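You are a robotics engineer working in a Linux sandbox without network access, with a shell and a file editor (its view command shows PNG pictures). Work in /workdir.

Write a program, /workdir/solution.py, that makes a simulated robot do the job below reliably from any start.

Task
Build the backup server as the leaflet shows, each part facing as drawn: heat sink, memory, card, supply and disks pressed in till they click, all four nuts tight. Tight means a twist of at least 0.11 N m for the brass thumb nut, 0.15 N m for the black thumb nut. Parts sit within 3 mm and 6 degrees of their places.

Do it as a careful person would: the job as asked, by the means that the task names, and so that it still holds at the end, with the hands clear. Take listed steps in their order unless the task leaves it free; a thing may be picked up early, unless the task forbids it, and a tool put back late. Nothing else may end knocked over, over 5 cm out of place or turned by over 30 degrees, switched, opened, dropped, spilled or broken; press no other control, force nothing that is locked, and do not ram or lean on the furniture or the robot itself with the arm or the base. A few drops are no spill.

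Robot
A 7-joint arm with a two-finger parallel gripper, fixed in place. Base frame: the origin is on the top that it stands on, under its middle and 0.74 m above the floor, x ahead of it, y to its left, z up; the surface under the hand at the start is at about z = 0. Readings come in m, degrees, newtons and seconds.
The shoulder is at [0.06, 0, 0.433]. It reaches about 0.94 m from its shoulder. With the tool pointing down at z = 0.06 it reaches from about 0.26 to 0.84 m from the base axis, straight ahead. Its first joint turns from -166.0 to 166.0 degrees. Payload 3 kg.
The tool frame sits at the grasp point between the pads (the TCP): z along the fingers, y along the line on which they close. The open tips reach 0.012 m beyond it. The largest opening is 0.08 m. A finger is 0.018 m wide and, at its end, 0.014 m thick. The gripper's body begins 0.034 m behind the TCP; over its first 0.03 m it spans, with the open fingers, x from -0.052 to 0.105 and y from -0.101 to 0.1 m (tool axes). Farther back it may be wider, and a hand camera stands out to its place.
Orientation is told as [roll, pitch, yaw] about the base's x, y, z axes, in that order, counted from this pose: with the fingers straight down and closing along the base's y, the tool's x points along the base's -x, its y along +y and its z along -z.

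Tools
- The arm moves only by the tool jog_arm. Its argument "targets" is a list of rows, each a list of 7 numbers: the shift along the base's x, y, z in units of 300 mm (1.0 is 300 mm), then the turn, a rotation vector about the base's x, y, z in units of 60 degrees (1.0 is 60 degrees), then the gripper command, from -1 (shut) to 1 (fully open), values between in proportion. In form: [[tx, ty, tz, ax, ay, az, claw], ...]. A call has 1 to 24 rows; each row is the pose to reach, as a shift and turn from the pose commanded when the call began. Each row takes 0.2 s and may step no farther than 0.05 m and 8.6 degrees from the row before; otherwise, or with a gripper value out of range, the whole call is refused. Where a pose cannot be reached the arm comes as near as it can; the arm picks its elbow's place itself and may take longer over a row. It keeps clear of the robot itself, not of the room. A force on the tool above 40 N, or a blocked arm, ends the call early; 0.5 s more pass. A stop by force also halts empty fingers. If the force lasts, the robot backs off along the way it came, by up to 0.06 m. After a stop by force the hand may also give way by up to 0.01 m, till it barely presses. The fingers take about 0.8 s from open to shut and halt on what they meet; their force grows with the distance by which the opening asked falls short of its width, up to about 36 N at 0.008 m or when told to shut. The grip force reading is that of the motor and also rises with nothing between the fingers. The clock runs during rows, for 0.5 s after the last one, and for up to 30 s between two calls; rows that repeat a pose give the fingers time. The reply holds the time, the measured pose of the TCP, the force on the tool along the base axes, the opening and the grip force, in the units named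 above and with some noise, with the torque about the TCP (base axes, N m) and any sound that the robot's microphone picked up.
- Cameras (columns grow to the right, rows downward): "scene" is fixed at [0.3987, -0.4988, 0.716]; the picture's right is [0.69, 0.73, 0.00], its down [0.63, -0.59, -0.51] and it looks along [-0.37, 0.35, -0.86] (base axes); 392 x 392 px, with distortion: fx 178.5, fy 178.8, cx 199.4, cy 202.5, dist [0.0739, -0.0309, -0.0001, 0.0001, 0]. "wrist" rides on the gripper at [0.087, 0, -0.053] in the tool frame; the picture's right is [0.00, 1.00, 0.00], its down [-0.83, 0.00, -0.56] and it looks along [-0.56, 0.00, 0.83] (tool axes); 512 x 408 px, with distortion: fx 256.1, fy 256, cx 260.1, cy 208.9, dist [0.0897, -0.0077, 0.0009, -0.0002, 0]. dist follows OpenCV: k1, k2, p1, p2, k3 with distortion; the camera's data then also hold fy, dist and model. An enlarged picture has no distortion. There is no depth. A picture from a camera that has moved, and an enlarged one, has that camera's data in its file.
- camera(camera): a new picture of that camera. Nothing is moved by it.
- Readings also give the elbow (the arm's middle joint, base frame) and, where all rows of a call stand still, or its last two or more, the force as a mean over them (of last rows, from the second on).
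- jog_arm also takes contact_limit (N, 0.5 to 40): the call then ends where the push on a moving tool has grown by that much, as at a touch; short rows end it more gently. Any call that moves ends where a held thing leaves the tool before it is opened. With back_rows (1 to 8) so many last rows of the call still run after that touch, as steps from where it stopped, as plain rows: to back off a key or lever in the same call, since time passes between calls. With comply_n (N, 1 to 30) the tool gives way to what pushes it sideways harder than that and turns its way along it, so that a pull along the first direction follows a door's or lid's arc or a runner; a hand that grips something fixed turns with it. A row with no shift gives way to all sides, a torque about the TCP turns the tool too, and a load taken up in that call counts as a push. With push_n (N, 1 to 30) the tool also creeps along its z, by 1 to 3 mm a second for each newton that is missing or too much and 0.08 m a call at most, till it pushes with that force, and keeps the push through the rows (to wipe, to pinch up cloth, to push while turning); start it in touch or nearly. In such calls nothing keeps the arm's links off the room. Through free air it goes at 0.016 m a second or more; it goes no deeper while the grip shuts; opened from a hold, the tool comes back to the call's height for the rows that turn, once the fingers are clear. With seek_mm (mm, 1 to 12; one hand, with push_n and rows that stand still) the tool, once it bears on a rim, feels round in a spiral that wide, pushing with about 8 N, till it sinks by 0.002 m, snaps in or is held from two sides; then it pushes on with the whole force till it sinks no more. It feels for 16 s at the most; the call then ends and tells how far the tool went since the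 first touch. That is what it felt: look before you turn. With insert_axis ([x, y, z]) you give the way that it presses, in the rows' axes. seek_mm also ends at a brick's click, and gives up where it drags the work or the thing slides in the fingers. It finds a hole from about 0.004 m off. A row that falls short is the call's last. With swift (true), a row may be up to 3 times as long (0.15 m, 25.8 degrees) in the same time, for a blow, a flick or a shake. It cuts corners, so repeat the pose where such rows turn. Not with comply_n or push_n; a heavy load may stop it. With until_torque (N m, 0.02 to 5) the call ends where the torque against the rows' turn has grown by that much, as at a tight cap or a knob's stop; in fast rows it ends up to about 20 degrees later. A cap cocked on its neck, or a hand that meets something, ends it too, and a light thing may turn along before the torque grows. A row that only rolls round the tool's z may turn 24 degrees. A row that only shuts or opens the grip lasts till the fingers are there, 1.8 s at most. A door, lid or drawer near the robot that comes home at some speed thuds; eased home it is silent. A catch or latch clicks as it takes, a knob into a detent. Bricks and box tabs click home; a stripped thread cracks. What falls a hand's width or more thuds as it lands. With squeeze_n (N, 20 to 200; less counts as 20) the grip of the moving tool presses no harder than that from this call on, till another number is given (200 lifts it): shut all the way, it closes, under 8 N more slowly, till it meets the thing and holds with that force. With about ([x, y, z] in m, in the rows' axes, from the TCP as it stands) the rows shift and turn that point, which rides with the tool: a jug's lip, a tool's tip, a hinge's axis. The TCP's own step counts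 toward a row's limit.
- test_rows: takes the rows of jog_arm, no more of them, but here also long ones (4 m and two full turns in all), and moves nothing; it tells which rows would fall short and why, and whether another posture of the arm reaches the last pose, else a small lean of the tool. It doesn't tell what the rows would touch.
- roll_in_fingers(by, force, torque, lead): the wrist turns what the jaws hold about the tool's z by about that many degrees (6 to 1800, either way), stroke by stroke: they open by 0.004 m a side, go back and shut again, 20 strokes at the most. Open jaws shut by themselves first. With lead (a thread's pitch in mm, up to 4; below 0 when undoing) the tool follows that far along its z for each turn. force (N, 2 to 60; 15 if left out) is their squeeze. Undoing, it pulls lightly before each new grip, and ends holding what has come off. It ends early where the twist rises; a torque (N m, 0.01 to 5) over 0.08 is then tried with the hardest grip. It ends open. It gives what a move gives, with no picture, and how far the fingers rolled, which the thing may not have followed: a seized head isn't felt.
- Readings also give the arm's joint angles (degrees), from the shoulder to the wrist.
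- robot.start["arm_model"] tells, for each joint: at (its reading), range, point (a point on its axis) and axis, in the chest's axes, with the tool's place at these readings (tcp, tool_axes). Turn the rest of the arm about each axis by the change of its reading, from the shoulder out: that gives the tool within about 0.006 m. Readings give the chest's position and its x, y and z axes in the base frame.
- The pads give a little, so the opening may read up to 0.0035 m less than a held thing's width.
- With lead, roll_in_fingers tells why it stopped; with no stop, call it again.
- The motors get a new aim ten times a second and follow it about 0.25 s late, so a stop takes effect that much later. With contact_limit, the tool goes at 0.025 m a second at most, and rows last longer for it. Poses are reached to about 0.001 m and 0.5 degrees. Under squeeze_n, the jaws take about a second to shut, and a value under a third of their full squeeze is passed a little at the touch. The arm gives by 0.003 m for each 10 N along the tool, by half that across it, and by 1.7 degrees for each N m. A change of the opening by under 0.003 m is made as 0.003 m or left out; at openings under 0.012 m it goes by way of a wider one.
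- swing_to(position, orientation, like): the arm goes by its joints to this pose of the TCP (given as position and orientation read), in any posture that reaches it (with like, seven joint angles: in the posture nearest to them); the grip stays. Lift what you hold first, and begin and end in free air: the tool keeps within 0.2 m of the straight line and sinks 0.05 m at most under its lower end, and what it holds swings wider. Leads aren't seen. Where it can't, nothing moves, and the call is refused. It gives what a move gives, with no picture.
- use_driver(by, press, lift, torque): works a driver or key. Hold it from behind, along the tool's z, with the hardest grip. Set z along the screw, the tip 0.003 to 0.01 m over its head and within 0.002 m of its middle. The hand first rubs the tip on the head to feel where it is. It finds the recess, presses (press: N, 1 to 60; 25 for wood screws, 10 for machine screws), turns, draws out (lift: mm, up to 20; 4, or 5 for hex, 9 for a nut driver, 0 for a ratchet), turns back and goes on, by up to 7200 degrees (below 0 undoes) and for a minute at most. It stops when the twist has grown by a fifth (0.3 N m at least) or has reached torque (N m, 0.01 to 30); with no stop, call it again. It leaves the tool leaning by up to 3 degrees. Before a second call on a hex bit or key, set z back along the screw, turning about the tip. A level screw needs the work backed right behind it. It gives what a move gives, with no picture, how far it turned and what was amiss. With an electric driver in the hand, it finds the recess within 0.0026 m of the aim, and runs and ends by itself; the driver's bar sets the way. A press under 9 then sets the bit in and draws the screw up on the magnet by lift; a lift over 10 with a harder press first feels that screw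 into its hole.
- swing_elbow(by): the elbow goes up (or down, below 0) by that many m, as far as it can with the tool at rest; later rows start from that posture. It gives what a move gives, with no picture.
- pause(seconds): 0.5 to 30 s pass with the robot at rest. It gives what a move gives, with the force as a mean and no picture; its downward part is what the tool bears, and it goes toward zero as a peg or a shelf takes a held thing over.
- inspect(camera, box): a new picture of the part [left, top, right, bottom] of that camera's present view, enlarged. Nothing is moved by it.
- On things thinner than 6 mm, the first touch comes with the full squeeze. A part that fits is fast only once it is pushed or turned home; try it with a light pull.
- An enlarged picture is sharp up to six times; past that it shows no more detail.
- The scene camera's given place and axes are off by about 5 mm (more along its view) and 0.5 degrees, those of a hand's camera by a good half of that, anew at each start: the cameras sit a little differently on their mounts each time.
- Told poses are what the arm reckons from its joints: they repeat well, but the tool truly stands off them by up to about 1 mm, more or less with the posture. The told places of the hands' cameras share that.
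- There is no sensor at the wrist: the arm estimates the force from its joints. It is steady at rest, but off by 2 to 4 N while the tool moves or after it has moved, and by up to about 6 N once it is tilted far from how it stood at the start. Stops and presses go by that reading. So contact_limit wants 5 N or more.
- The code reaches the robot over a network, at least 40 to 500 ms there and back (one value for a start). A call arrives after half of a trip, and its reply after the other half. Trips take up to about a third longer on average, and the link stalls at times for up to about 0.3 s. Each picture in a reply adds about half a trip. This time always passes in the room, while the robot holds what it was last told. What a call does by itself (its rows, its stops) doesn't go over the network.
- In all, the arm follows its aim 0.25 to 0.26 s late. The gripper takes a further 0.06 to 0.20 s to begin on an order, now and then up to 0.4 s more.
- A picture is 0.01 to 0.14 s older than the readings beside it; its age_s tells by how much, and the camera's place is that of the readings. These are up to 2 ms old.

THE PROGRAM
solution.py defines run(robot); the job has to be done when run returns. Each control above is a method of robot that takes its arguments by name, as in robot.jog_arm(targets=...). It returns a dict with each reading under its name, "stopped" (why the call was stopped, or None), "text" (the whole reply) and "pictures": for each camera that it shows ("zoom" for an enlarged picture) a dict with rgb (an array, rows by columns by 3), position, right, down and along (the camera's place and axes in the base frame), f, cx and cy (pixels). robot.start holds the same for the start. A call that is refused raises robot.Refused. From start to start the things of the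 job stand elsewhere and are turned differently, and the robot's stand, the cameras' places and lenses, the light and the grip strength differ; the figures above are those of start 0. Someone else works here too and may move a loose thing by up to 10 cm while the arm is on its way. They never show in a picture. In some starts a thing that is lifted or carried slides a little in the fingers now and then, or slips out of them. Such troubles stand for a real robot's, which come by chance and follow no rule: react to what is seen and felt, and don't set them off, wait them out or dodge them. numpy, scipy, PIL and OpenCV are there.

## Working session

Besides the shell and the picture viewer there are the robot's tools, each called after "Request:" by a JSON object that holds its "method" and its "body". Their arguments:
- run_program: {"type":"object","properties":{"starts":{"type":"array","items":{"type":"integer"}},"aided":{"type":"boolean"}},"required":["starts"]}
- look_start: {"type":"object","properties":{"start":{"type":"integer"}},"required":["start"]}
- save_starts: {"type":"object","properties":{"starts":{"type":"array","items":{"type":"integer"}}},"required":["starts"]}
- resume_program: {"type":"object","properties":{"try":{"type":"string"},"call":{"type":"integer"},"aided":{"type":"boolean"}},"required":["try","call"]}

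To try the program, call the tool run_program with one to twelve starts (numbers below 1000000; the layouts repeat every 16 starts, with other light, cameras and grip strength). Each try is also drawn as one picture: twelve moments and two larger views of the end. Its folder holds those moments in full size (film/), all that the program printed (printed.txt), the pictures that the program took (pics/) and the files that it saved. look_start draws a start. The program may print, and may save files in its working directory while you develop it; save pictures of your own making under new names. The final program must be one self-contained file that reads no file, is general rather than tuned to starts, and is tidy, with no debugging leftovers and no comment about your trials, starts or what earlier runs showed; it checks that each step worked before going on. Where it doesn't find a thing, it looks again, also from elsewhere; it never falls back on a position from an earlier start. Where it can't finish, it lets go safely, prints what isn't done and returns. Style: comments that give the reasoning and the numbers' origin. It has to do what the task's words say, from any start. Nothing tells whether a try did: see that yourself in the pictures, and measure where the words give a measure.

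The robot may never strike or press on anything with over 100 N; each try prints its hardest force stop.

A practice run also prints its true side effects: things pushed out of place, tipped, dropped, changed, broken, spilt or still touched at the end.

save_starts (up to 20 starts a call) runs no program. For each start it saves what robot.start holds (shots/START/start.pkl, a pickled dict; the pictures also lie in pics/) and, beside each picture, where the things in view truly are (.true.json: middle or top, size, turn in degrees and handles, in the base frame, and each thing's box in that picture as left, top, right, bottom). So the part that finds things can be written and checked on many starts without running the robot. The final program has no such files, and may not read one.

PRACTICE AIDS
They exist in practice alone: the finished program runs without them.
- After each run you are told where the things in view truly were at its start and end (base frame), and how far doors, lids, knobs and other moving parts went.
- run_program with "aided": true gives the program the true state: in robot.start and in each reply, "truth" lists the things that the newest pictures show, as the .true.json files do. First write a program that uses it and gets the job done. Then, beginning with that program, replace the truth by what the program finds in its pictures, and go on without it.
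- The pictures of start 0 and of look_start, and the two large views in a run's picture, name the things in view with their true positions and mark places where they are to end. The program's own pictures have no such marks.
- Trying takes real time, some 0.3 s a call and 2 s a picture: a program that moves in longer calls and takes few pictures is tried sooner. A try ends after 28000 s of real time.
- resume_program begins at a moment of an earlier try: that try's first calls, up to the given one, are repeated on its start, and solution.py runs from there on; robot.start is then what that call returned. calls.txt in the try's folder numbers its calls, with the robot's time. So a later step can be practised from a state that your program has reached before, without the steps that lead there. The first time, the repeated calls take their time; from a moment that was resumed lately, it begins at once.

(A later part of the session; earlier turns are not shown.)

```bash
cd /workdir; cat src/50_handling.py
```

```text
# ---------------------------------------------------------------------------------------------------------------------
# Handling: picking a part up and bringing it to its place
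# ---------------------------------------------------------------------------------------------------------------------

# Where each part is gripped: a point in its frame (mm), the closing line's yaw (0 is along y) and its width there (mm).
# The tips reach 6 mm past the point, which keeps them clear of the rims and neighbours at the part's place.
DISK_HOLDS = [((18, 0, 108), 90, 29.4), ((0, 0, 88), 90, 69.7)]
HOLDS = {BOARD: [((*CHIPSET, 12), 0, 22), ((*CHIPSET, 22.5), 90, 22)],
         BRASS_NUT: [((0, 0, 17), 0, 17.5)],
         PROCESSOR: [((0, 0, 7.8), yaw, 33.8) for yaw in (0, 90)],
         HEAT_SINK: [((0, 0, 23), yaw, 46) for yaw in (0, 90)],
         MEMORY: [((0, 0, 21), 90, 68)],
         CARD: [((0, -12, 36), 90, 13.8), ((0, 0, 35), 0, 44)],
         SUPPLY: [((0, 0, z), 0, 43.3) for z in (27, 33)],  # the higher one keeps the palm off a leaflet that is close
         FAN: [((0, 0, 40), 90, 15), ((0, 0, 39), 0, 50)],
         DISKS["blue"]: DISK_HOLDS, DISKS["orange"]: DISK_HOLDS,
         BAR: [((0, 0, 8), 90, 16)],
         BLACK_NUT: [((0, 0, 16), 0, 22.5)]}
PAD_POINT = 6 * MM  # beyond the TCP
# Close to the robot's foot only narrow ranges of lean fit, so the small leans come in fine steps.
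LEANS = sorted({*range(-132, 133, 12), *range(-52, 53, 4)})
ROUGH_LEANS = (0, 12, -12, 20, -20, 30, 38, 42, -36, 52, -52, 66)
ROUGH_DEPTHS = np.array([17, 14, 12, 10, 8.5, 7, 6, 5, 4, 3, 2]) * MM  # below the part's top; the deepest clear one counts
WIDEST = 0.073  # what the fingers can take with some play
PLAY, RELEASE = 9 * MM, 5 * MM  # the fingers open this much wider than the part, to take it and to let it go
HOVER = 12 * MM  # a part is lined up this far above where it first meets its seat
BACK = Pose(-0.05 * Z)  # drawn back like this from a grip, the camera has a good view of the part
TOUCH = 7  # N; the force reading wanders by up to 4 N while the arm moves
MAT_LEVEL = Boxes.of([(-1000, 1000, -1000, 1000, -100, MAT / MM)])
CARRY_FLOOR = Boxes.of([(-1000, 1000, -1000, 1000, -100, 50)])  # room for a low thing that someone has moved


class Grip:
    """The tool's pose in a part's frame, and the width there. The opening may read less than that by `give`."""

    def __init__(self, tool, width, cost=0.0, give=0.0045, square=None):
        self.tool, self.width, self.cost, self.give = tool, width, cost, give
        self.square = square  # for a rough grip: the tool's pose if the pads turn the part square to them

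    def opening(self, play):
        return min(self.width + play, FULL_OPENING)


def grips(kind):
    """All grips on a kind of part, the straight and deep ones first."""
    found = []
    for rank, (point, yaw, width) in enumerate(HOLDS[kind]):
        for turn, lean, back in itertools.product(range(0, 360, 180 if kind.period else 15), LEANS, (0, 1.5, 3, 4.5)):
            tool = Pose(np.array(point) * MM, tool_turn(yaw + turn, lean)) @ Pose(-(PAD_POINT + back * MM) * Z)
            bite = kind.shape.high[2] - min((tool @ (np.array([x, 0, 12]) * MM))[2] for x in (-9, 9))
            if abs(lean) > 45 or bite > 0.0035:  # how far the deeper corner of a tip gets below the part's top
                found.append(Grip(tool, width * MM, 0.2 * rank + 0.15 * back + 0.8 * bool(lean) + abs(lean) / 60))
    room = HAND.gaps(*stack([grip.tool for grip in found]), kind.hull)
    return sorted((grip for grip, gap in zip(found, room) if gap > 0.002), key=lambda grip: grip.cost)


def rough_grips(thing, obstacles):
    """Grips from above on a part however it lies, good enough to move it or to turn it over."""
    kind, R, found = thing.kind, thing.pose.R, []
    up = np.argmax(abs(R[2]))
    first, upward = np.eye(3)[(up + 1) % 3], np.eye(3)[up] * np.sign(R[2, up])
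    is_round = kind.period == 0 and up == 2
    for turn in range(0, 360, 15 if is_round else 90):
        # In the part's frame: along the pads, along the closing line, and up.
        axes = np.stack([first, np.cross(upward, first), upward], 1) @ rot(2, turn)
        low, high = np.array([kind.shape.extent(axis) for axis in axes.T]).T
        size, roll = high - low, math.degrees(math.asin(R[2] @ axes[:, 1]))
        # Where room is short the hand may come askew, or level over a part that slants.
        skews = [0 * Z] + [angle * Z for angle in (15, -15, 30, -30) if not is_round] + [-roll * X] * (3 < abs(roll) < 25)
        for skew, lean, aside in itertools.product(skews, ROUGH_LEANS, (0, -0.27, 0.27)):
            angle = math.radians(norm(skew))
            width = size[1] / math.cos(angle) + min(0.018, size[0 if skew[2] else 2]) * math.tan(angle)
            if width > WIDEST:
                continue
            # The tips' lowest corner goes to some depth, and the middle of what the pads then cover goes on the spot.
            turned, corner = tool_turn(0, lean), np.array([-9 * np.sign(lean), 0, 12]) * MM
            inwards, sunk = turned @ (PAD_POINT * Z - corner), size[1] / 2 * abs(math.sin(math.radians(skew[0])))
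            depths = ROUGH_DEPTHS[ROUGH_DEPTHS < size[2] + 0.004]
            spot = (low + high) / 2 + aside * size * X
            tips = spot - np.minimum(1, np.minimum(depths, size[2]) / 2 / inwards[2])[:, None] * inwards
            tips[:, 2] = high[2] - depths - sunk
            squares = [Pose(R=axes) @ Pose(tip - turned @ corner, turned) for tip in tips]
            tools = [nudged(Pose(), Pose(axes @ spot, axes), np.r_[0, 0, 0, skew]) @ square for square in squares]
            clear = fingers(min(width + PLAY, FULL_OPENING)).gaps(*stack([thing.pose @ t for t in tools]), obstacles, 0.003)
            i = np.argmax(clear > 0.0012)
            if clear[i] > 0.0012 and HAND.gaps(*stack([tools[i]]), kind.hull)[0] > 0.002:
                shallow = max(0, 1 - depths[i] / min(size[2] - 0.001, 0.01))
                cost = 1.8 + abs(lean) / 60 + 1.5 * abs(aside) + 2 * shallow + norm(skew) ** 0.5 / 4
                found.append(Grip(tools[i], width, cost, width - 0.6 * size[1], squares[i]))
    return found


def quarter_turns(kind, turn):
    """How many turns about a closing line bring a part upright from a rest. Upside down counts as the worst."""
    up = np.argmax(abs(turn[2]))
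    if up == 2:
        return 0 if turn[2, 2] > 0 else 3
    return 1 if (kind.shape.high - kind.shape.low)[1 - up] < WIDEST else 2


def alike(kind, pose):
    """All poses in which a part looks as it does in this one."""
    return [pose @ at(0, 0, 0, yaw) for yaw in range(0, 360, kind.period or 15)]


class Handler:
    def __init__(self, scene):
        self.scene, self.arm = scene, scene.arm
        self.held = self.grip = self.taken = None  # `taken` is the tool's pose on the part when it last moved there
        self.grips = {kind: grips(kind) for kind in KINDS}
        self.rough = None, []  # the pose that rough grips were last worked out for, and those grips
        self.bench = None  # the place that the mainboard came from: flat, free and easy to reach
        self.intent, self.failures = None, []  # the tool's pose that is being worked at, and those that did not work out

    def rough_grips(self, thing):
        if self.rough[0] is not thing.pose:
            # The ground that a part lies on counts, even where no mat is known.
            ground = Boxes.of([span(thing.middle / MM, 120, 120, -50, min(thing.lowest, MAT) / MM - 0.3)])
            self.rough = thing.pose, rough_grips(thing, Boxes.join([self.scene.obstacles(thing), ground]))
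        return self.rough[1]

    def ease(self, tool, clearance, rise=0.05):
        """How comfortably the tool gets to a pose and away again: up to 2, and below 0 where it cannot."""
        if tool.R[2, 2] > -0.35 or clearance.to_things([tool]) < 0.001 or HAND.gaps(*stack([tool]), MAT_LEVEL)[0] < 0.002:
            return -1
        above, back = tool.shifted(rise * Z), tool @ BACK
        way = line(tool, above) + line(tool, back)
        gap = min(clearance.to_things(way), 0.5 * clearance.to_body(way) + 0.001)
        room = clearance.joint_room([tool, above]) if gap > 0.001 else 0
        failed = sum(math.exp(-(norm(turn_between(other.R, tool.R)) / 12) ** 2)
                     for other in self.failures if norm(other.t - tool.t) < 0.02)
        return (min(gap / 0.006, 1) + min(room / 12, 1)) * 0.35 ** failed if room > 2 else -1

    def is_reached(self, tools, hover, clearance):
        """The costly checks: a way in to these poses, and the arm's own word where they are close to its body."""
        way = next(clearance.ways_out([hover, *tools]), None)
        nearer = [tool.shifted(0.002 * unit((SHOULDER - tool.t) * [1, 1, 0])) for tool in tools]
        return way is not None and all(clearance.to_body([tool]) > 0.015 or self.arm.can_reach(tool, clearance.opening)
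                                       for tool in nearer + line(hover, way[0], 0.03))

    def choose(self, thing, goals, entry, roughly):
        """The best grip with the best of the goals for it, or None if no grip suits both the part and a goal."""
        obstacles, known = self.scene.obstacles(thing), {}
        options = sorted(self.grips[thing.kind] + (self.rough_grips(thing) if roughly else []), key=lambda grip: grip.cost)
        # A part that looks the same when turned round is still best left facing as it came.
        goal_costs = [norm(turn_between(thing.pose.R, goal.R)) / (150 if thing.kind.period else 900) for goal in goals]

        def key(tool, opening):
            return tuple(np.round(np.r_[tool.t * 200, tool.R.ravel() * 5, opening * 100], 1) + 0)

        def ease(tool, opening, rise):
            if key(tool, opening) not in known:
                known[key(tool, opening)] = self.ease(tool, Clearance(obstacles, opening), rise)
            return known[key(tool, opening)]

        def holds_up(grip, tool, play, hover):
            clearance = self.travelling(thing, grip, grip.opening(play))
            if not self.is_reached([tool], tool.shifted(hover * Z), clearance):
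                known[key(tool, clearance.opening)] = -1
            return known[key(tool, clearance.opening)] > 0

        for _ in range(25):
            best, choice = -math.inf, None
            for grip in options:
                if 6 - grip.cost - min(goal_costs) < best:
                    break
                tool = thing.pose @ grip.tool
                here = ease(tool, grip.opening(PLAY), 0.05)
                merit = here - grip.cost - norm(turn_between(self.arm.aim.R, tool.R)) / 900
                for goal, cost in zip(goals, goal_costs) if here > 0 else ():
                    there = ease(goal @ grip.tool, grip.opening(RELEASE), entry + 0.03) if merit + 4 - cost > best else -1
                    if there > 0 and merit + 2 * there - cost > best:
                        best, choice = merit + 2 * there - cost, (grip, goal)
            if not choice:
                return None
            grip, goal = choice
            LOG("choose", thing.kind.name, best, "cost", grip.cost, "width", grip.width / MM, "lean", round(math.degrees(math.asin(0.999999 * grip.tool.R[2, 0]))), "yaw", round(Pose(R=goal.R @ grip.tool.R @ DOWN).yaw), len(known))
            if (holds_up(grip, thing.pose @ grip.tool, PLAY, 0.02)
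                    and holds_up(grip, goal @ grip.tool, RELEASE, entry + HOVER)):
                return choice
        return None

    def travelling(self, *carrying):
        """The clearance for longer moves, as things are now or with a given thing, grip and opening."""
        thing, grip, opening = carrying or (self.held, self.grip, self.arm.opening)
        load = thing and thing.kind.hull.placed(grip.tool.inv)
        return Clearance(Boxes.join([self.scene.obstacles(thing), CARRY_FLOOR]), opening, load)

    def rise(self):
        self.arm.rise(self.travelling())

    def come_over(self, hover, *onward):
        """Travels to open air near a pose and comes in to it, in a posture that can go on through further poses."""
        self.intent, clearance = onward[0], self.travelling()
        for above, outside in itertools.islice(clearance.ways_out([hover, *onward]), 3):
            if self.arm.travel([outside, above, hover, *onward], clearance):
                break
        else:
            raise Hindered("found no clear way to " + np.array2string(hover.t, precision=3))
        if not self.held:
            self.arm.go(above, hover)
            return
        self.arm.go(above)
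        # The part may have slid down in the fingers on its way, and then it touches early.
        if self.arm.follow([hover], step=0.005, contact_limit=TOUCH):
            self.arm.go(self.arm.aim.shifted(min(HOVER, above.t[2] - self.arm.aim.t[2]) * Z))

    def pick(self, thing, goals, entry, roughly=False):
        """Picks a part up with a grip that also suits one of the goals; returns that goal, or None if no grip does."""
        arm, scene, kind = self.arm, self.scene, thing.kind
        seen_from_afar = False
        for _ in range(4):
            choice = self.choose(thing, goals, entry, roughly)
            if not choice:
                return None
            grip, goal = choice
            arm.set_opening(grip.opening(PLAY))
            planned = thing.pose @ grip.tool
            self.come_over(planned @ BACK, planned)
            if not scene.refresh(thing) and not seen_from_afar:
                seen_from_afar = scene.look_again(thing)
                if not seen_from_afar:
                    scene.lose(thing)
                    raise Trouble("the " + kind.name + " is no longer where it was")
                continue
            tool = thing.pose @ grip.tool
            LOG("pick", kind.name, "off plan", (tool.t - planned.t) / MM, turn_between(planned.R, tool.R))
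            if (norm(tool.t - planned.t) < 0.01 and norm(turn_between(planned.R, tool.R)) < 8
                    and self.ease(tool.shifted(0.001 * Z), Clearance(scene.obstacles(thing), arm.opening)) > 0):
                break
            self.rise()
        else:
            raise Hindered("the " + kind.name + " is not seen the same way twice")
        arm.settle(tool @ Pose(-0.02 * Z))
        # A part that lies flat offers so little that the tips go down till they touch the ground.
        to_ground = 0.003 * Z * (grip.square is not None and thing.middle[2] - thing.lowest < 0.004)
        stopped = arm.shift(tool.t - arm.pose.t - to_ground, step=0.004, contact_limit=TOUCH)
        if stopped and norm(tool.t - arm.pose.t) > 0.003:
            self.back_off()
            raise Hindered("the fingers met something beside the " + kind.name)
        arm.set_opening(0)
        LOG("  gripped", arm.width / MM, (arm.pose.t - tool.t) / MM)
        if not -grip.give < arm.width - grip.width < 0.003:
            arm.set_opening(grip.opening(PLAY))
            self.back_off()
            raise Hindered("the fingers did not close on the " + kind.name)
        self.bench = self.bench or thing.flattened()[0].pose
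        self.held, self.taken, arm.has_lost_load = thing, thing.pose.inv @ arm.pose, False
        self.grip = Grip(self.taken, grip.width if grip.square is None else arm.width + 0.001)
        thing.level, thing.views = None, []
        arm.go(arm.aim.shifted(0.025 * Z), step=0.006)
        self.check_load()
        if grip.square is not None:  # the pads may have turned the part square to them, or part of the way
            view = scene.close_up(self.held_pose() @ kind.shape.corners, 0.018, thing)
            guesses = [arm.pose @ (self.taken @ Pose().towards(grip.tool.inv @ grip.square, share)).inv for share in (0, 0.5, 1)]
            found = [scene.measure(kind, guess, [view], (1.5, 1, 1.5, 3, 3, 3), self.taken @ Pose(PAD_POINT * Z)) for guess in guesses]
            pose, sureness = max(found, key=lambda entry: entry[1])
            LOG("  rough", view.name, [round(float(f[1]), 2) for f in found], (self.held_pose().inv @ pose).t / MM, turn_between(self.held_pose().R, pose.R))
            if sureness > 0.4:
                self.grip.tool = self.taken = pose.inv @ arm.pose
        self.rise()
        return goal

    def held_pose(self):
        return self.arm.pose @ self.grip.tool.inv

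    def has_dropped(self):
        return self.held is not None and (self.arm.has_lost_load
                                          or self.arm.width < min(self.grip.width - 0.006, self.grip.width / 2))

    def check_load(self):
        if self.has_dropped():
            raise Trouble("the " + self.held.kind.name + " slipped out")

    def look_at_load(self, in_doubt=False):
        """Measures how the part sits in the fingers now; returns whether it could."""
        self.check_load()
        thing, kind, pads = self.held, self.held.kind, self.taken @ Pose(PAD_POINT * Z)
        before = thing.pose = self.arm.pose @ self.taken.inv
        view = self.scene.close_up(before @ kind.shape.corners, 0.018, thing)
        pose, sureness = self.scene.measure(kind, before, [view], (0.7, 0.7, 0.5, 0.7, 0.8, 1.1), pads)
        LOG("  load", view.name, sureness, (before.inv @ pose).t / MM, turn_between(np.eye(3), (before.inv @ pose).R))
        # Between the pads a part can only slide in their plane (mm) and turn about the closing line.
        slides = itertools.product((0, -6, 6), (0, 5, 10, 15, 20, -5), (0, -10, 10, -20, 20))
        to_beat, in_sight = sureness + 0.06, view.cover(kind.shape, before) + 0.01
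        for x, z, turn in slides if in_doubt or sureness < 0.58 else [(0, 0, 0)]:
            guess = nudged(before, pads, np.array([x * MM, 0, z * MM, 0, turn, 0]))
            slid, share = self.scene.measure(kind, guess, [view], (3, 1.2, 3, 1.5, 5, 2.5), pads)
            merit = share * min(1, 0.1 + view.cover(kind.shape, slid) / in_sight) - 0.002 * norm(slid.t - before.t) / MM
            if merit > max(to_beat, 0.4):
                pose, sureness, to_beat, self.taken = slid, share, merit, slid.inv @ self.arm.pose
                LOG("  slid", sureness, (before.inv @ pose).t / MM, turn_between(np.eye(3), (before.inv @ pose).R))
        # The distance from the camera shows only in the part's size, with its edges placed to some 0.3 mm. Within that
        # doubt the part is taken to have slid down (by some 2 mm) rather than sideways (0.4 mm) since it was picked.
        sight, moved = pose @ pads.t - view.camera.t, pose @ pads.t - before @ pads.t
        doubt, weights = 0.3 * MM * norm(sight) / kind.shape.radius, unit(sight) / (np.array([0.4, 0.4, 2]) * MM) ** 2
        error = moved @ weights / (unit(sight) @ weights + doubt ** -2)
        LOG("  depth", error / MM, doubt / MM)
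        if abs(error) < 2.5 * doubt:
            pose = pose.shifted(-error * unit(sight))
        if sureness > 0.35:
            thing.pose, self.grip = pose, Grip(pose.inv @ self.arm.pose, self.grip.width)
        return sureness > 0.35

    def ease_with_load(self, goals, entry):
        """The goal that suits the present grip best, and its ease."""
        clearance = Clearance(self.scene.obstacles(self.held), self.grip.opening(RELEASE))
        return max(((self.ease(goal @ self.grip.tool, clearance, entry + 0.03), goal) for goal in goals),
                   key=lambda option: option[0], default=(-1, None))

    def feel_in(self, goal):
        """Lets a part that stands on a rim feel for its hole; returns how far it then stays above a pose."""
        self.arm.run_rows([self.arm.aim] * 4, push_n=9, seek_mm=4, insert_axis=[0, 0, -1])
        LOG("  felt", (self.held_pose().t - goal.t) / MM, self.arm.force, self.arm.reply["text"][-230:].replace("\n", " "))
        self.check_load()
        return (self.held_pose().t - goal.t)[2]

    def lower(self, goal, beyond):
        """Lowers the held part till it touches or is a little beyond a pose; returns how far it stays above that."""
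        way = (self.held_pose().t - goal.t)[2] + beyond
        self.arm.shift(-way * Z, step=0.002 if way < 0.035 else 0.004, contact_limit=TOUCH)
        self.check_load()
        LOG("  lowered", (self.held_pose().t - goal.t) / MM, self.arm.force)
        return (self.held_pose().t - goal.t)[2]

    def back_off(self):
        """Draws the hand back along the fingers, as far as it goes."""
        if not self.arm.follow([self.arm.aim @ Pose(-0.02 * Z)], 0.005):
            self.arm.follow([self.arm.aim @ BACK @ Pose(0.02 * Z)])

    def release(self):
        self.held.pose = self.held_pose()
        self.held = None
        self.arm.set_opening(self.grip.opening(RELEASE))
        self.back_off()

    def set_down(self, goal, entry):
        """Sets the held part down for a new grip; `entry` is the depth of the holder there, if any."""
        thing, tool = self.held, goal @ self.grip.tool
        self.come_over(tool.shifted((entry + HOVER) * Z), tool)
        self.look_at_load()
        self.arm.settle((goal @ self.grip.tool).shifted((entry + 0.006) * Z), self.grip.tool.inv.t)
        short = self.lower(goal, 0.004)
        if entry and short > 0.004:
            short = self.feel_in(goal)
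        if short > (0.004 if entry else 0.008):
            self.arm.shift(HOVER * Z, step=0.005)
            raise Hindered("the " + thing.kind.name + " does not come down where it should")
        self.release()
        thing.level = Thing(thing.kind, goal).lowest
        self.rise()

    def stopovers(self, thing):
        """Where to set a part down for a better grip, as poses and their entry: righted if possible, else as it lies."""
        kind, scene = thing.kind, self.scene
        others = [other for other in scene.things if other is not thing]

        def free(poses):
            taken = Boxes.join([other.hull for other in others + scene.fixtures if other.kind is not HOLDERS.get(kind)])
            return list(itertools.compress(poses, kind.hull.gaps(*stack([p.shifted(0.004 * Z) for p in poses]), taken) > 0.002))

        holders = [pose for holder in scene.fixtures if holder.kind is HOLDERS.get(kind) for pose in alike(kind, holder.pose)]
        if holders:
            yield free(holders), HOLDERS[kind].shape.high[2]
        # With a small part, the hand turned on its side only clears the table if the part rests on something tall.
        tops = [other.pose @ (other.kind.shape.high * Z) for other in others
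                if other.kind in (SUPPLY, HEAT_SINK) and other.pose.tilt < 8 and kind.shape.radius < 0.04]
        spots = [self.bench @ (x * X) for x in (0, 0.04, -0.04) if self.bench]
        spots = [spot for spot in spots if all(norm((other.middle - spot)[:2]) > 0.04 for other in others)][:1]
        lying, thin = thing.flattened()[0].pose.R, kind in (MEMORY, CARD)  # thin parts do not stand on an edge
        turns = [RESTS[rest] for rest in kind.rests
                 if quarter_turns(kind, RESTS[rest]) < quarter_turns(kind, lying) and not thin]
        turns = sorted(turns, key=lambda turn: quarter_turns(kind, turn)) + [lying] * bool(not thin or abs(lying[2, 2]) < 0.5)
        for turn, point in itertools.product(turns, tops + spots if thin else spots + tops):
            resting = [Thing(kind, Pose(R=rot(2, yaw) @ turn)) for yaw in range(0, 360, 15)]
            yield free([part.pose.shifted(point - [*part.middle[:2], part.lowest]) for part in resting]), 0

    def put_back(self):
        """Gets rid of the held part, at a stopover if the grip allows it."""
        self.held.pose = self.held_pose()
        for poses, entry in self.stopovers(self.held):
            ease, goal = self.ease_with_load(poses, entry)
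            if ease > 0:
                try:
                    return self.set_down(goal, entry)
                except Hindered:
                    self.check_load()
        self.shed()

    def shed(self, right_here=False):
        """Lowers the load till it touches, on the bench if it can, and lets go. How it then lies has to be seen anew."""
        if self.bench and not right_here:
            turn = tool_turn(math.degrees(math.atan2(self.bench.t[1], self.bench.t[0])))
            self.arm.travel([Pose(self.bench.t + z * Z, turn) for z in (0.22, 0.03)], self.travelling())
        self.arm.shift(-self.arm.pose.t * Z, step=0.004, contact_limit=TOUCH)
        self.scene.lose(self.held)
        self.grip.width = self.arm.width + 0.01
        self.release()
        self.rise()

    def shoves(self, thing):
        """Ways to move a part with the shut fingers, most useful first: the tool's point, its way and if it is on top."""
        hull, obstacles, options = thing.kind.hull, Boxes.join([self.scene.obstacles(thing), PLATE]), []
        points, turns = thing.hull.lattice(0.004), np.array([tool_turn(yaw) for yaw in range(0, 360, 45)])
        top = points[norm((points - thing.middle)[:, :2]) < 0.012, 2].max(initial=thing.middle[2])
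        for way in rot(2, np.arange(0, 360, 20)) @ X:
            # Raised a little, so that what it lies on does not count, the part must not run into anything.
            shifts = np.arange(0, 0.061, 0.005)[:, None] * way
            gaps = hull.gaps(*stack([thing.pose.shifted(shift + 0.003 * Z) for shift in shifts]), obstacles)
            for shift in shifts[np.minimum.accumulate(gaps) > min(gaps[0], 0.001) - 0.002][3::3]:
                # What counts is the room that the open hand would have round it then.
                origins = np.tile(thing.middle + shift + 0.01 * Z, (len(turns), 1))
                room = np.minimum(*Clearance(obstacles, FULL_OPENING).gaps(origins, turns)).clip(-0.01, 0.008).mean()
                merit = room + 0.03 * norm(shift) + 0.001 * self.arm.random.random()
                behind = thing.middle + way * (((points - thing.middle) @ way).min() - 0.02)
                options += [(merit, np.r_[behind[:2], z + 0.012], shift + 0.006 * way, False)
                            for z in (thing.lowest + 0.0015, thing.middle[2])]
                options.append((merit - 0.003, np.r_[thing.middle[:2], top + 0.016], shift, True))
        return [option[1:] for option in sorted(options, key=lambda option: -option[0])]

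    def shove(self, thing):
        """Pushes a part that cannot be gripped, or drags it by its top, to where there is more room."""
        arm, everything, others = self.arm, Clearance(self.scene.obstacles(), 0), Clearance(self.scene.obstacles(thing), 0)
        for (point, way, on_top), lean, yaw in itertools.product(self.shoves(thing), (0, 25), range(0, 360, 30)):
            tool = Pose(point, tool_turn(yaw, lean))
            if (others.to_things(line(tool, tool.shifted(way))) > 0.001 and self.ease(tool, everything) > 0.6
                    and self.ease(tool.shifted(way), others) > 0.3):
                break
        else:
            raise Trouble("no grip suits the " + thing.kind.name)
        LOG("shove", thing.kind.name, point / MM, way / MM, on_top, lean, yaw)
        arm.set_opening(0)
        self.come_over(tool.shifted(0.02 * Z), tool, tool.shifted(way))
        self.scene.lose(thing)
        arm.follow([tool.shifted(-0.012 * Z * on_top)], step=0.004, contact_limit=TOUCH)
        stopped = arm.shift(way, step=0.004, **{"push_n": 7} if on_top else {"contact_limit": 2 * TOUCH})
        LOG("  shoved", arm.pose.t / MM, arm.force, stopped)
        arm.shift(0.02 * Z - 0.004 * unit(way) * (not on_top), step=0.005)
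        raise Trouble("the " + thing.kind.name + " had to be moved to get a grip on it")

    def fetch(self, thing, goals, entry):
        """Gets a part into the fingers in a grip that suits one of the goals, setting it down in between if need be."""
        visited = []
        for _ in range(5 * (thing.attempts < 4 or not thing.views)):  # a fallen part that defies three tries is moved
            goal = self.pick(thing, goals, entry)
            if goal:
                return goal
            visited.append(Thing(thing.kind, thing.pose))
            for poses, depth in self.stopovers(thing):
                poses = [pose for pose in poses if not any(
                    norm(pose @ thing.kind.shape.middle - before.middle) < 0.01
                    and norm(turn_between(pose.R, before.pose.R)) < 55 for before in visited)]
                stopover = poses and self.pick(thing, poses, depth, True)
                if stopover:
                    self.set_down(stopover, depth)
                    break
            else:
                break
        self.shove(thing)
```

```bash
cd /workdir; cat src/60_building.py src/70_main.py
```

```text
# ---------------------------------------------------------------------------------------------------------------------
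# Building, in the leaflet's order
# ---------------------------------------------------------------------------------------------------------------------

ATTEMPTS = 16  # at each step
PITCH = {BRASS_NUT: 0.8 * MM, BLACK_NUT: 1 * MM}  # M5 and M6
TIGHT = {BRASS_NUT: 0.11, BLACK_NUT: 0.15}  # N m, from the task
TORQUE_DOUBT = 0.16  # N m; the arm's estimate wanders by up to this much


class Step:
    """A part's seat in the frame of its base. `entry` is how far above that it first meets a rim or stud, and `slack`
    how far above it a light push leaves it (mm)."""

    def __init__(self, kind, base, place, height, entry, slack=0, clicks=False):
        self.kind, self.base, self.seat = kind, base, at(*place, height)
        self.entry, self.slack, self.clicks = entry * MM, slack * MM, clicks
        self.thing, self.done = None, False


def leaflet_steps():
    return ([Step(BOARD, CHASSIS, BOARD_PLACE, STANDOFF, 15)]
            + [Step(BRASS_NUT, BOARD, hole, BOARD_TOP, 12, 5) for hole in HOLES]
            + [Step(PROCESSOR, BOARD, SOCKET, BOARD_TOP, 12, 0.8)]  # the fingertips come to rest on the socket's rim
            + [Step(HEAT_SINK, BOARD, SOCKET, BOARD_TOP + 6, 6, 2, True)]
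            + [Step(MEMORY, BOARD, slot, BOARD_TOP, 7, 8, True) for slot in MEMORY_SLOTS]
            + [Step(CARD, BOARD, CARD_SLOT, BOARD_TOP, 7, 7, True), Step(SUPPLY, CHASSIS, SUPPLY_PLACE, FLOOR, 14, 2, True)]
            + [Step(FAN, CHASSIS, place, FLOOR, 24) for place in FAN_PLACES]
            + [Step(DISKS[colour], CHASSIS, bay, FLOOR, 55, 3, True) for colour, bay in zip(DISK_ORDER, BAYS)]
            + [Step(BAR, CHASSIS, (POSTS[0][0], 0), SHOULDER_OF_POST, 22.3)]
            + [Step(BLACK_NUT, CHASSIS, post, SHOULDER_OF_POST + 10.2, 12.1, 6.2) for post in POSTS])


class Builder(Handler):
    def __init__(self, scene):
        super().__init__(scene)
        self.steps, self.base_is_lost = leaflet_steps(), False

    def base(self, step):
        return next(thing for thing in self.scene.things if thing.kind is step.base)

    def seat(self, step):
        return self.base(step).pose @ step.seat

    def look_at_base(self, step):
        """Measures the chassis or the board round a seat, and moves all that is built so far along with it."""
        base, scene = self.base(step), self.scene
        view = scene.close_up(self.seat(step).t[None], 0.045 + step.kind.shape.radius)
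        near, far = (fit(base.kind.shape, base.pose, [view], (shift, shift, 0.7, 0.2, 0.2, shift / 3), Pose(step.seat.t))
                     for shift in (1.5, 5))
        pose, sureness = far if far[1] > near[1] + 0.05 else near
        LOG("  base", view.name, near[1], far[1], ((pose @ step.seat).t - self.seat(step).t) / MM, turn_between(base.pose.R, pose.R))
        if sureness < 0.33:
            self.base_is_lost = True
            raise Hindered("the " + base.kind.name + " is not seen where it was")
        scene.move_build(pose @ base.pose.inv)

    def press(self, step):
        """Pushes the held part in, ever harder, till it clicks and stays so when the fingers open."""
        arm = self.arm
        # Even a part that has clicked by itself gets a push, for any pull before the fingers open may undo the catch.
        for push in (12, 20, 28, 30, 30):
            arm.run_rows([arm.aim] * 6, push_n=push, insert_axis=[0, 0, -1])
            LOG("  pushed", push, (self.held_pose().t - self.seat(step).t) / MM, arm.force, arm.heard)
            self.check_load()
            if arm.has_clicked:
                arm.set_opening(self.grip.opening(RELEASE))
                if arm.has_clicked:
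                    return True
                arm.set_opening(0)
        return False

    def insert(self, step, facing, again):
        """Lines the held part up over its seat and puts it in; returns whether it went home."""
        arm, taken = self.arm, self.taken
        if not self.look_at_load(again):
            raise Hindered("the " + step.kind.name + " is not seen in the fingers")
        self.look_at_base(step)
        goal = self.seat(step) @ facing
        if taken is not self.taken and self.ease_with_load([goal], step.entry)[0] < 0:
            raise Hindered("the " + step.kind.name + " has slid in the fingers")
        arm.settle((goal @ self.grip.tool).shifted((step.entry + 0.004) * Z), self.grip.tool.inv.t)
        arm.heard = ""
        short, allowed = self.lower(goal, 0.002), step.slack + (0.003 if step.clicks else 0.002)
        if not arm.has_clicked and (short > allowed or again and step.clicks):
            short = self.feel_in(goal)
        return short < allowed and (not step.clicks or self.press(step))

    def put_in(self, step):
        arm, scene, kind = self.arm, self.scene, step.kind
        goals = alike(kind, self.seat(step))
        if self.held:
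            ease, goal = self.ease_with_load(goals, step.entry)
            if ease < 0.25:  # as good as that is a pose that has failed twice
                self.put_back()
        if not self.held:
            if kind in scene.missing():
                scene.find_again(kind, [self.seat(other) for other in self.steps if not other.thing
                                        and {other.kind, kind} <= ({kind} if kind not in DISKS.values() else {*DISKS.values()})])
            # A part that lies at the seat or has been dropped may be in the way of the others, so it goes first.
            # Then come those that stand upright, which leaves more room to turn the others over.
            choices = sorted(scene.loose(kind), key=lambda thing: (norm(thing.pose.t - goals[0].t) > 0.05,
                                                                   thing.attempts // 2, not thing.views, thing.pose.tilt > 45))
            choices[0].attempts += 1
            goal = self.fetch(choices[0], goals, step.entry)
        thing, facing, tool = self.held, self.seat(step).inv @ goal, goal @ self.grip.tool
        hover = tool.shifted((step.entry + HOVER) * Z)
        self.come_over(hover, tool)
        for again in (False, True, True):
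            if self.insert(step, facing, again):
                break
            arm.go(arm.aim.shifted((hover.t - arm.aim.t) * Z), step=0.005)
        else:
            raise Hindered("the " + kind.name + " does not go in")
        self.release()
        thing.pose = (self.seat(step) @ facing).shifted(step.slack * Z * (kind in PITCH))
        if step.clicks and not arm.has_clicked:
            raise Trouble("the " + kind.name + " came loose again")
        self.confirm(step, thing)
        self.rise()

    def confirm(self, step, thing):
        """Looks whether a part that was just let go sits in its place; if not, it counts as loose again."""
        scene = self.scene
        for again in (False, True):
            if again:
                scene.go_look(thing.middle, 0.25, 5)
                self.look_at_base(step)
            view = scene.close_up(thing.pose @ step.kind.shape.corners, 0.012)
            pose, sureness = scene.measure(step.kind, thing.pose, [view], (1.2, 1.2, 0.5, 0.5, 0.5, 2))
            LOG("  seated", view.name, sureness, (thing.pose.inv @ pose).t / MM, turn_between(thing.pose.R, pose.R))
            # The socket leaves the processor 2 mm each way; farther off, it lies on the rim.
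            if sureness > 0.4 and abs((thing.pose.inv @ pose).t).max() < ((1.4, 2.1)[again] if step.kind is PROCESSOR else 2.6) * MM:
                break
        else:
            raise Trouble("the " + step.kind.name + " does not sit right")
        thing.pose, thing.fitted, step.thing = pose, True, thing

    def stroke_room(self, nut, grip, clearance):
        """How far (degrees) the hand can turn a nut back and forth from a grip, up to 60 each way."""
        angles = np.arange(0, 61, 2)
        free = []
        for side in SIDES:
            things, body = clearance.gaps(*stack([nut @ at(0, 0, 0, side * angle) @ grip.tool for angle in angles]))
            free.append(np.argmin(np.r_[(things > 0.0015) & (body > 0.002), False]) - 1)
        return 2 * min(free)

    def turning_grip(self, nut, way, clearance):
        """The grip that allows the longest strokes on a nut with some way to go down, and half their length."""
        best, choice, down = -math.inf, None, nut.pose.shifted(-way * Z)
        for grip in self.grips[nut.kind]:
            if 5 - grip.cost / 2 < best:
                break
            room = self.stroke_room(down, grip, clearance) if grip.tool.R[2, 2] < -0.6 else 0
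            tool = nut.pose @ grip.tool
            cost = grip.cost / 2 + norm(turn_between(self.arm.aim.R, tool.R)) / 900

            def merit(ease):
                return 3 * math.log(room, 60) + ease - cost

            ease = self.ease(tool, clearance) if room >= 8 and merit(2) > best else -1
            while room >= 8 and ease > 0 and merit(ease) > best:
                tools = [tool] + [down @ at(0, 0, 0, side * room) @ grip.tool for side in (1, 0, -1)]
                if clearance.joint_room(tools) > 3 and self.is_reached(tools, tool @ BACK, self.travelling(None, None, clearance.opening)):
                    best, choice = merit(ease), (grip, room)
                    break
                room *= 0.7
        if not choice:
            raise Trouble("no room to turn the " + nut.kind.name)
        LOG("turning", best, "cost", choice[0].cost, "lean", round(math.degrees(math.asin(0.999999 * choice[0].tool.R[2, 0]))), "yaw", round(Pose(R=nut.pose.R @ choice[0].tool.R @ DOWN).yaw), "room", choice[1])
        return choice

    def way_to_go(self, step):
        """Measures a nut on its stud; returns how far it is above its seat."""
        nut = step.thing
        self.look_at_base(step)
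        view = self.scene.close_up(nut.pose @ nut.kind.shape.corners, 0.012)
        pose, sureness = self.scene.measure(nut.kind, nut.pose, [view], (0.8, 0.8, 2, 0.05, 0.05, 0.05))
        LOG("  nut", view.name, sureness, (pose.t - self.seat(step).t) / MM)
        if sureness < 0.35:
            raise Hindered("the " + nut.kind.name + " is not seen on its stud")
        nut.pose = pose
        return max((pose.t - self.seat(step).t)[2], 0)

    def strokes(self, nut, grip, room, way):
        """Takes a nut and gives it a series of strokes; yields how far each went and whether it ended by torque."""
        arm, opening = self.arm, self.arm.opening

        def tool(angle, height=0.0):
            return nut.pose @ Pose(height * Z, rot(2, angle)) @ grip.tool

        def arc(first, last, height=0.0):
            return [tool(angle, height) for angle in np.linspace(first, last, 2 + int(abs(last - first) / 8.4))]

        arm.settle(tool(0) @ Pose(-0.015 * Z))
        angle = 0
        try:
            if arm.follow([tool(0).shifted(arm.aim.t - arm.pose.t)], step=0.004, contact_limit=TOUCH):
                raise Hindered("the fingers met something beside the " + nut.kind.name)
            for _ in range(16):  # then it is time to look again, for the chassis may creep
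                back = [arm.aim] + arc(angle, room) + [tool(room)] * 2  # open, turn back, wait, shut
                stopped = arm.run_rows(back, [opening] * (len(back) - 1) + [0])
                angle = -turn_between(arm.pose.R, tool(0).R)[2]
                if stopped:  # letting go of a nut under strain can jolt the arm
                    arm.set_opening(opening)
                    continue
                if abs(arm.width - grip.width) > 0.004:
                    raise Hindered("the fingers did not close on the " + nut.kind.name)
                before = arm.pose
                stopped = arm.run_rows(arc(room, -room, -0.0005)[1:], until_torque=TIGHT[nut.kind] + TORQUE_DOUBT)
                stroke, by_torque = -turn_between(before.R, arm.pose.R)[2], "torque" in (stopped or "")
                LOG("   ", 0, round(stroke), arm.reply["wrist_torque"][2], arm.force, arm.width / MM, stopped and stopped[:60])
                sunk = min(stroke / 360 * PITCH[nut.kind], way)
                angle, way, nut.pose = angle - stroke, way - sunk, nut.pose.shifted(-sunk * Z)
                if stopped and not by_torque and stroke < room:
                    raise Hindered("the arm stopped in a stroke: " + stopped)
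                yield stroke, by_torque
        finally:
            arm.set_opening(opening)
            arm.run_rows(arc(angle, 0))
            self.back_off()

    def tighten(self, step):
        """Runs a nut down stroke by stroke, till it resists with well over the twist that is asked."""
        nut, opening = step.thing, self.grips[step.kind][0].opening(7 * MM)
        way = max((nut.pose.t - self.seat(step).t)[2], 0)
        nut.pose = Pose(nut.pose.t, rot(2, nut.pose.yaw))
        grip, room = self.turning_grip(nut, way, Clearance(self.scene.obstacles(nut), opening))
        tools = [nut.pose @ Pose(height * Z, rot(2, angle)) @ grip.tool
                 for height, angle in ((0, 0), (0, room), (0, -room), (-way, -room), (-way, room))]
        self.arm.set_opening(opening)
        self.come_over(tools[0] @ BACK, *tools)
        # The torque reading is noisy, so the work ends only when six of eight strokes stop by it, or two turns beyond
        # the reckoned way: then the pads have been slipping on a seated nut, which at the full squeeze takes 0.15 N m
        # or more on a brass nut and 0.2 N m or more on a black one.
        left, stops = way / PITCH[nut.kind] * 360 + 720, []
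        while left > 0 and sum(stops[-8:]) < 6:
            count = len(stops)
            with contextlib.closing(self.strokes(nut, grip, room, self.way_to_go(step))) as series:
                for stroke, by_torque in series:
                    left -= stroke
                    stops.append(by_torque)
                    if left <= 0 or sum(stops[-8:]) >= 6:
                        break
            if len(stops) == count:
                raise Hindered("the hand cannot turn about the " + nut.kind.name)
        # A height shows best from the side.
        if self.way_to_go(step) > 0.001 and not (self.scene.go_look(nut.middle, 0.24, 35) and self.way_to_go(step) < 0.0015):
            raise Trouble("the " + nut.kind.name + " is not down on its seat yet")
        self.rise()

    def recover(self):
        """Gets the hand clear after trouble, and takes in what has changed."""
        if self.has_dropped():
            self.held.pose = self.held_pose()
            self.arm.set_opening(0)
            self.arm.has_lost_load = False
        if self.has_dropped() and self.arm.width > 0.001:  # the fingers have caught it again by some narrower spot
            self.shed(norm((self.arm.pose.t - self.intent.t)[:2]) < 0.01)
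        elif self.has_dropped():
            self.scene.lose(self.held)
            self.held = None
        self.rise()
        if self.base_is_lost:
            if self.held:
                self.put_back()
            self.scene.move_build(self.scene.find_chassis()[0] @ self.scene.chassis.pose.inv)
            self.base_is_lost = False

    def give_up(self):
        """Puts down what the hand holds and gets it clear."""
        try:
            self.recover()
            if self.held:
                self.put_back()
        except (Trouble, self.arm.robot.Refused) as trouble:
            print("The hand may not be clear:", trouble)

    def do(self, step):
        for attempt in range(ATTEMPTS):
            try:
                if attempt:
                    self.recover()
                if not step.thing:
                    self.put_in(step)
                if step.kind in PITCH:
                    self.tighten(step)
                step.done = True
                return
            except Lost:
                raise
            except (Trouble, self.arm.robot.Refused) as trouble:
                print(f"{step.kind.name}: {trouble}")
                LOG("TROUBLE", _calls[0], trouble)
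                if isinstance(trouble, Hindered) and self.intent and not self.has_dropped():
                    self.failures.append(self.intent)
        raise Trouble("gave up on the " + step.kind.name)


def review(scene, steps):
    """Looks over the finished server; returns the steps whose parts are seen to be out of place."""
    wrong = []
    for x in (-80, 70):
        scene.go_look(scene.chassis.pose @ (np.array([x, 0, 50]) * MM), 0.27)
        for step in steps:
            thing = step.thing
            if abs((scene.chassis.pose.inv @ thing.middle)[0] / MM - x) > 75 or thing.kind is PROCESSOR:
                continue
            view = scene.close_up(thing.pose @ thing.kind.shape.corners, 0.012)
            if view.cover(thing.kind.shape, thing.pose) > 0.3:
                pose, sureness = scene.measure(thing.kind, thing.pose, [view], (1.5, 1.5, 1, 1, 1, 2))
                LOG("  review", thing.kind.name, view.name, sureness, (pose.t - thing.pose.t) / MM)
                if sureness < 0.25 or norm(pose.t - thing.pose.t) > 0.0045:
                    wrong.append(step)
    return wrong


def run(robot):
    scene = Scene(Arm(robot))
    builder, doubtful = Builder(scene), []
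    steps = builder.steps
    try:
        for look in (scene.set_up, scene.survey):
            try:
                look()
            except (Trouble, robot.Refused) as trouble:
                print("Looking once more:", trouble)
                look()
        for step in steps:
            builder.do(step)
        doubtful = review(scene, steps)
    except (Trouble, robot.Refused) as trouble:
        print("Stopped:", trouble)
        builder.give_up()
    left = [step.kind.name for step in steps if not step.done]
    print("Not done: " + ", ".join(left) if left else "The server is built.")
    if doubtful:
        print("Not seen in place at the end: " + ", ".join(step.kind.name for step in doubtful))
```

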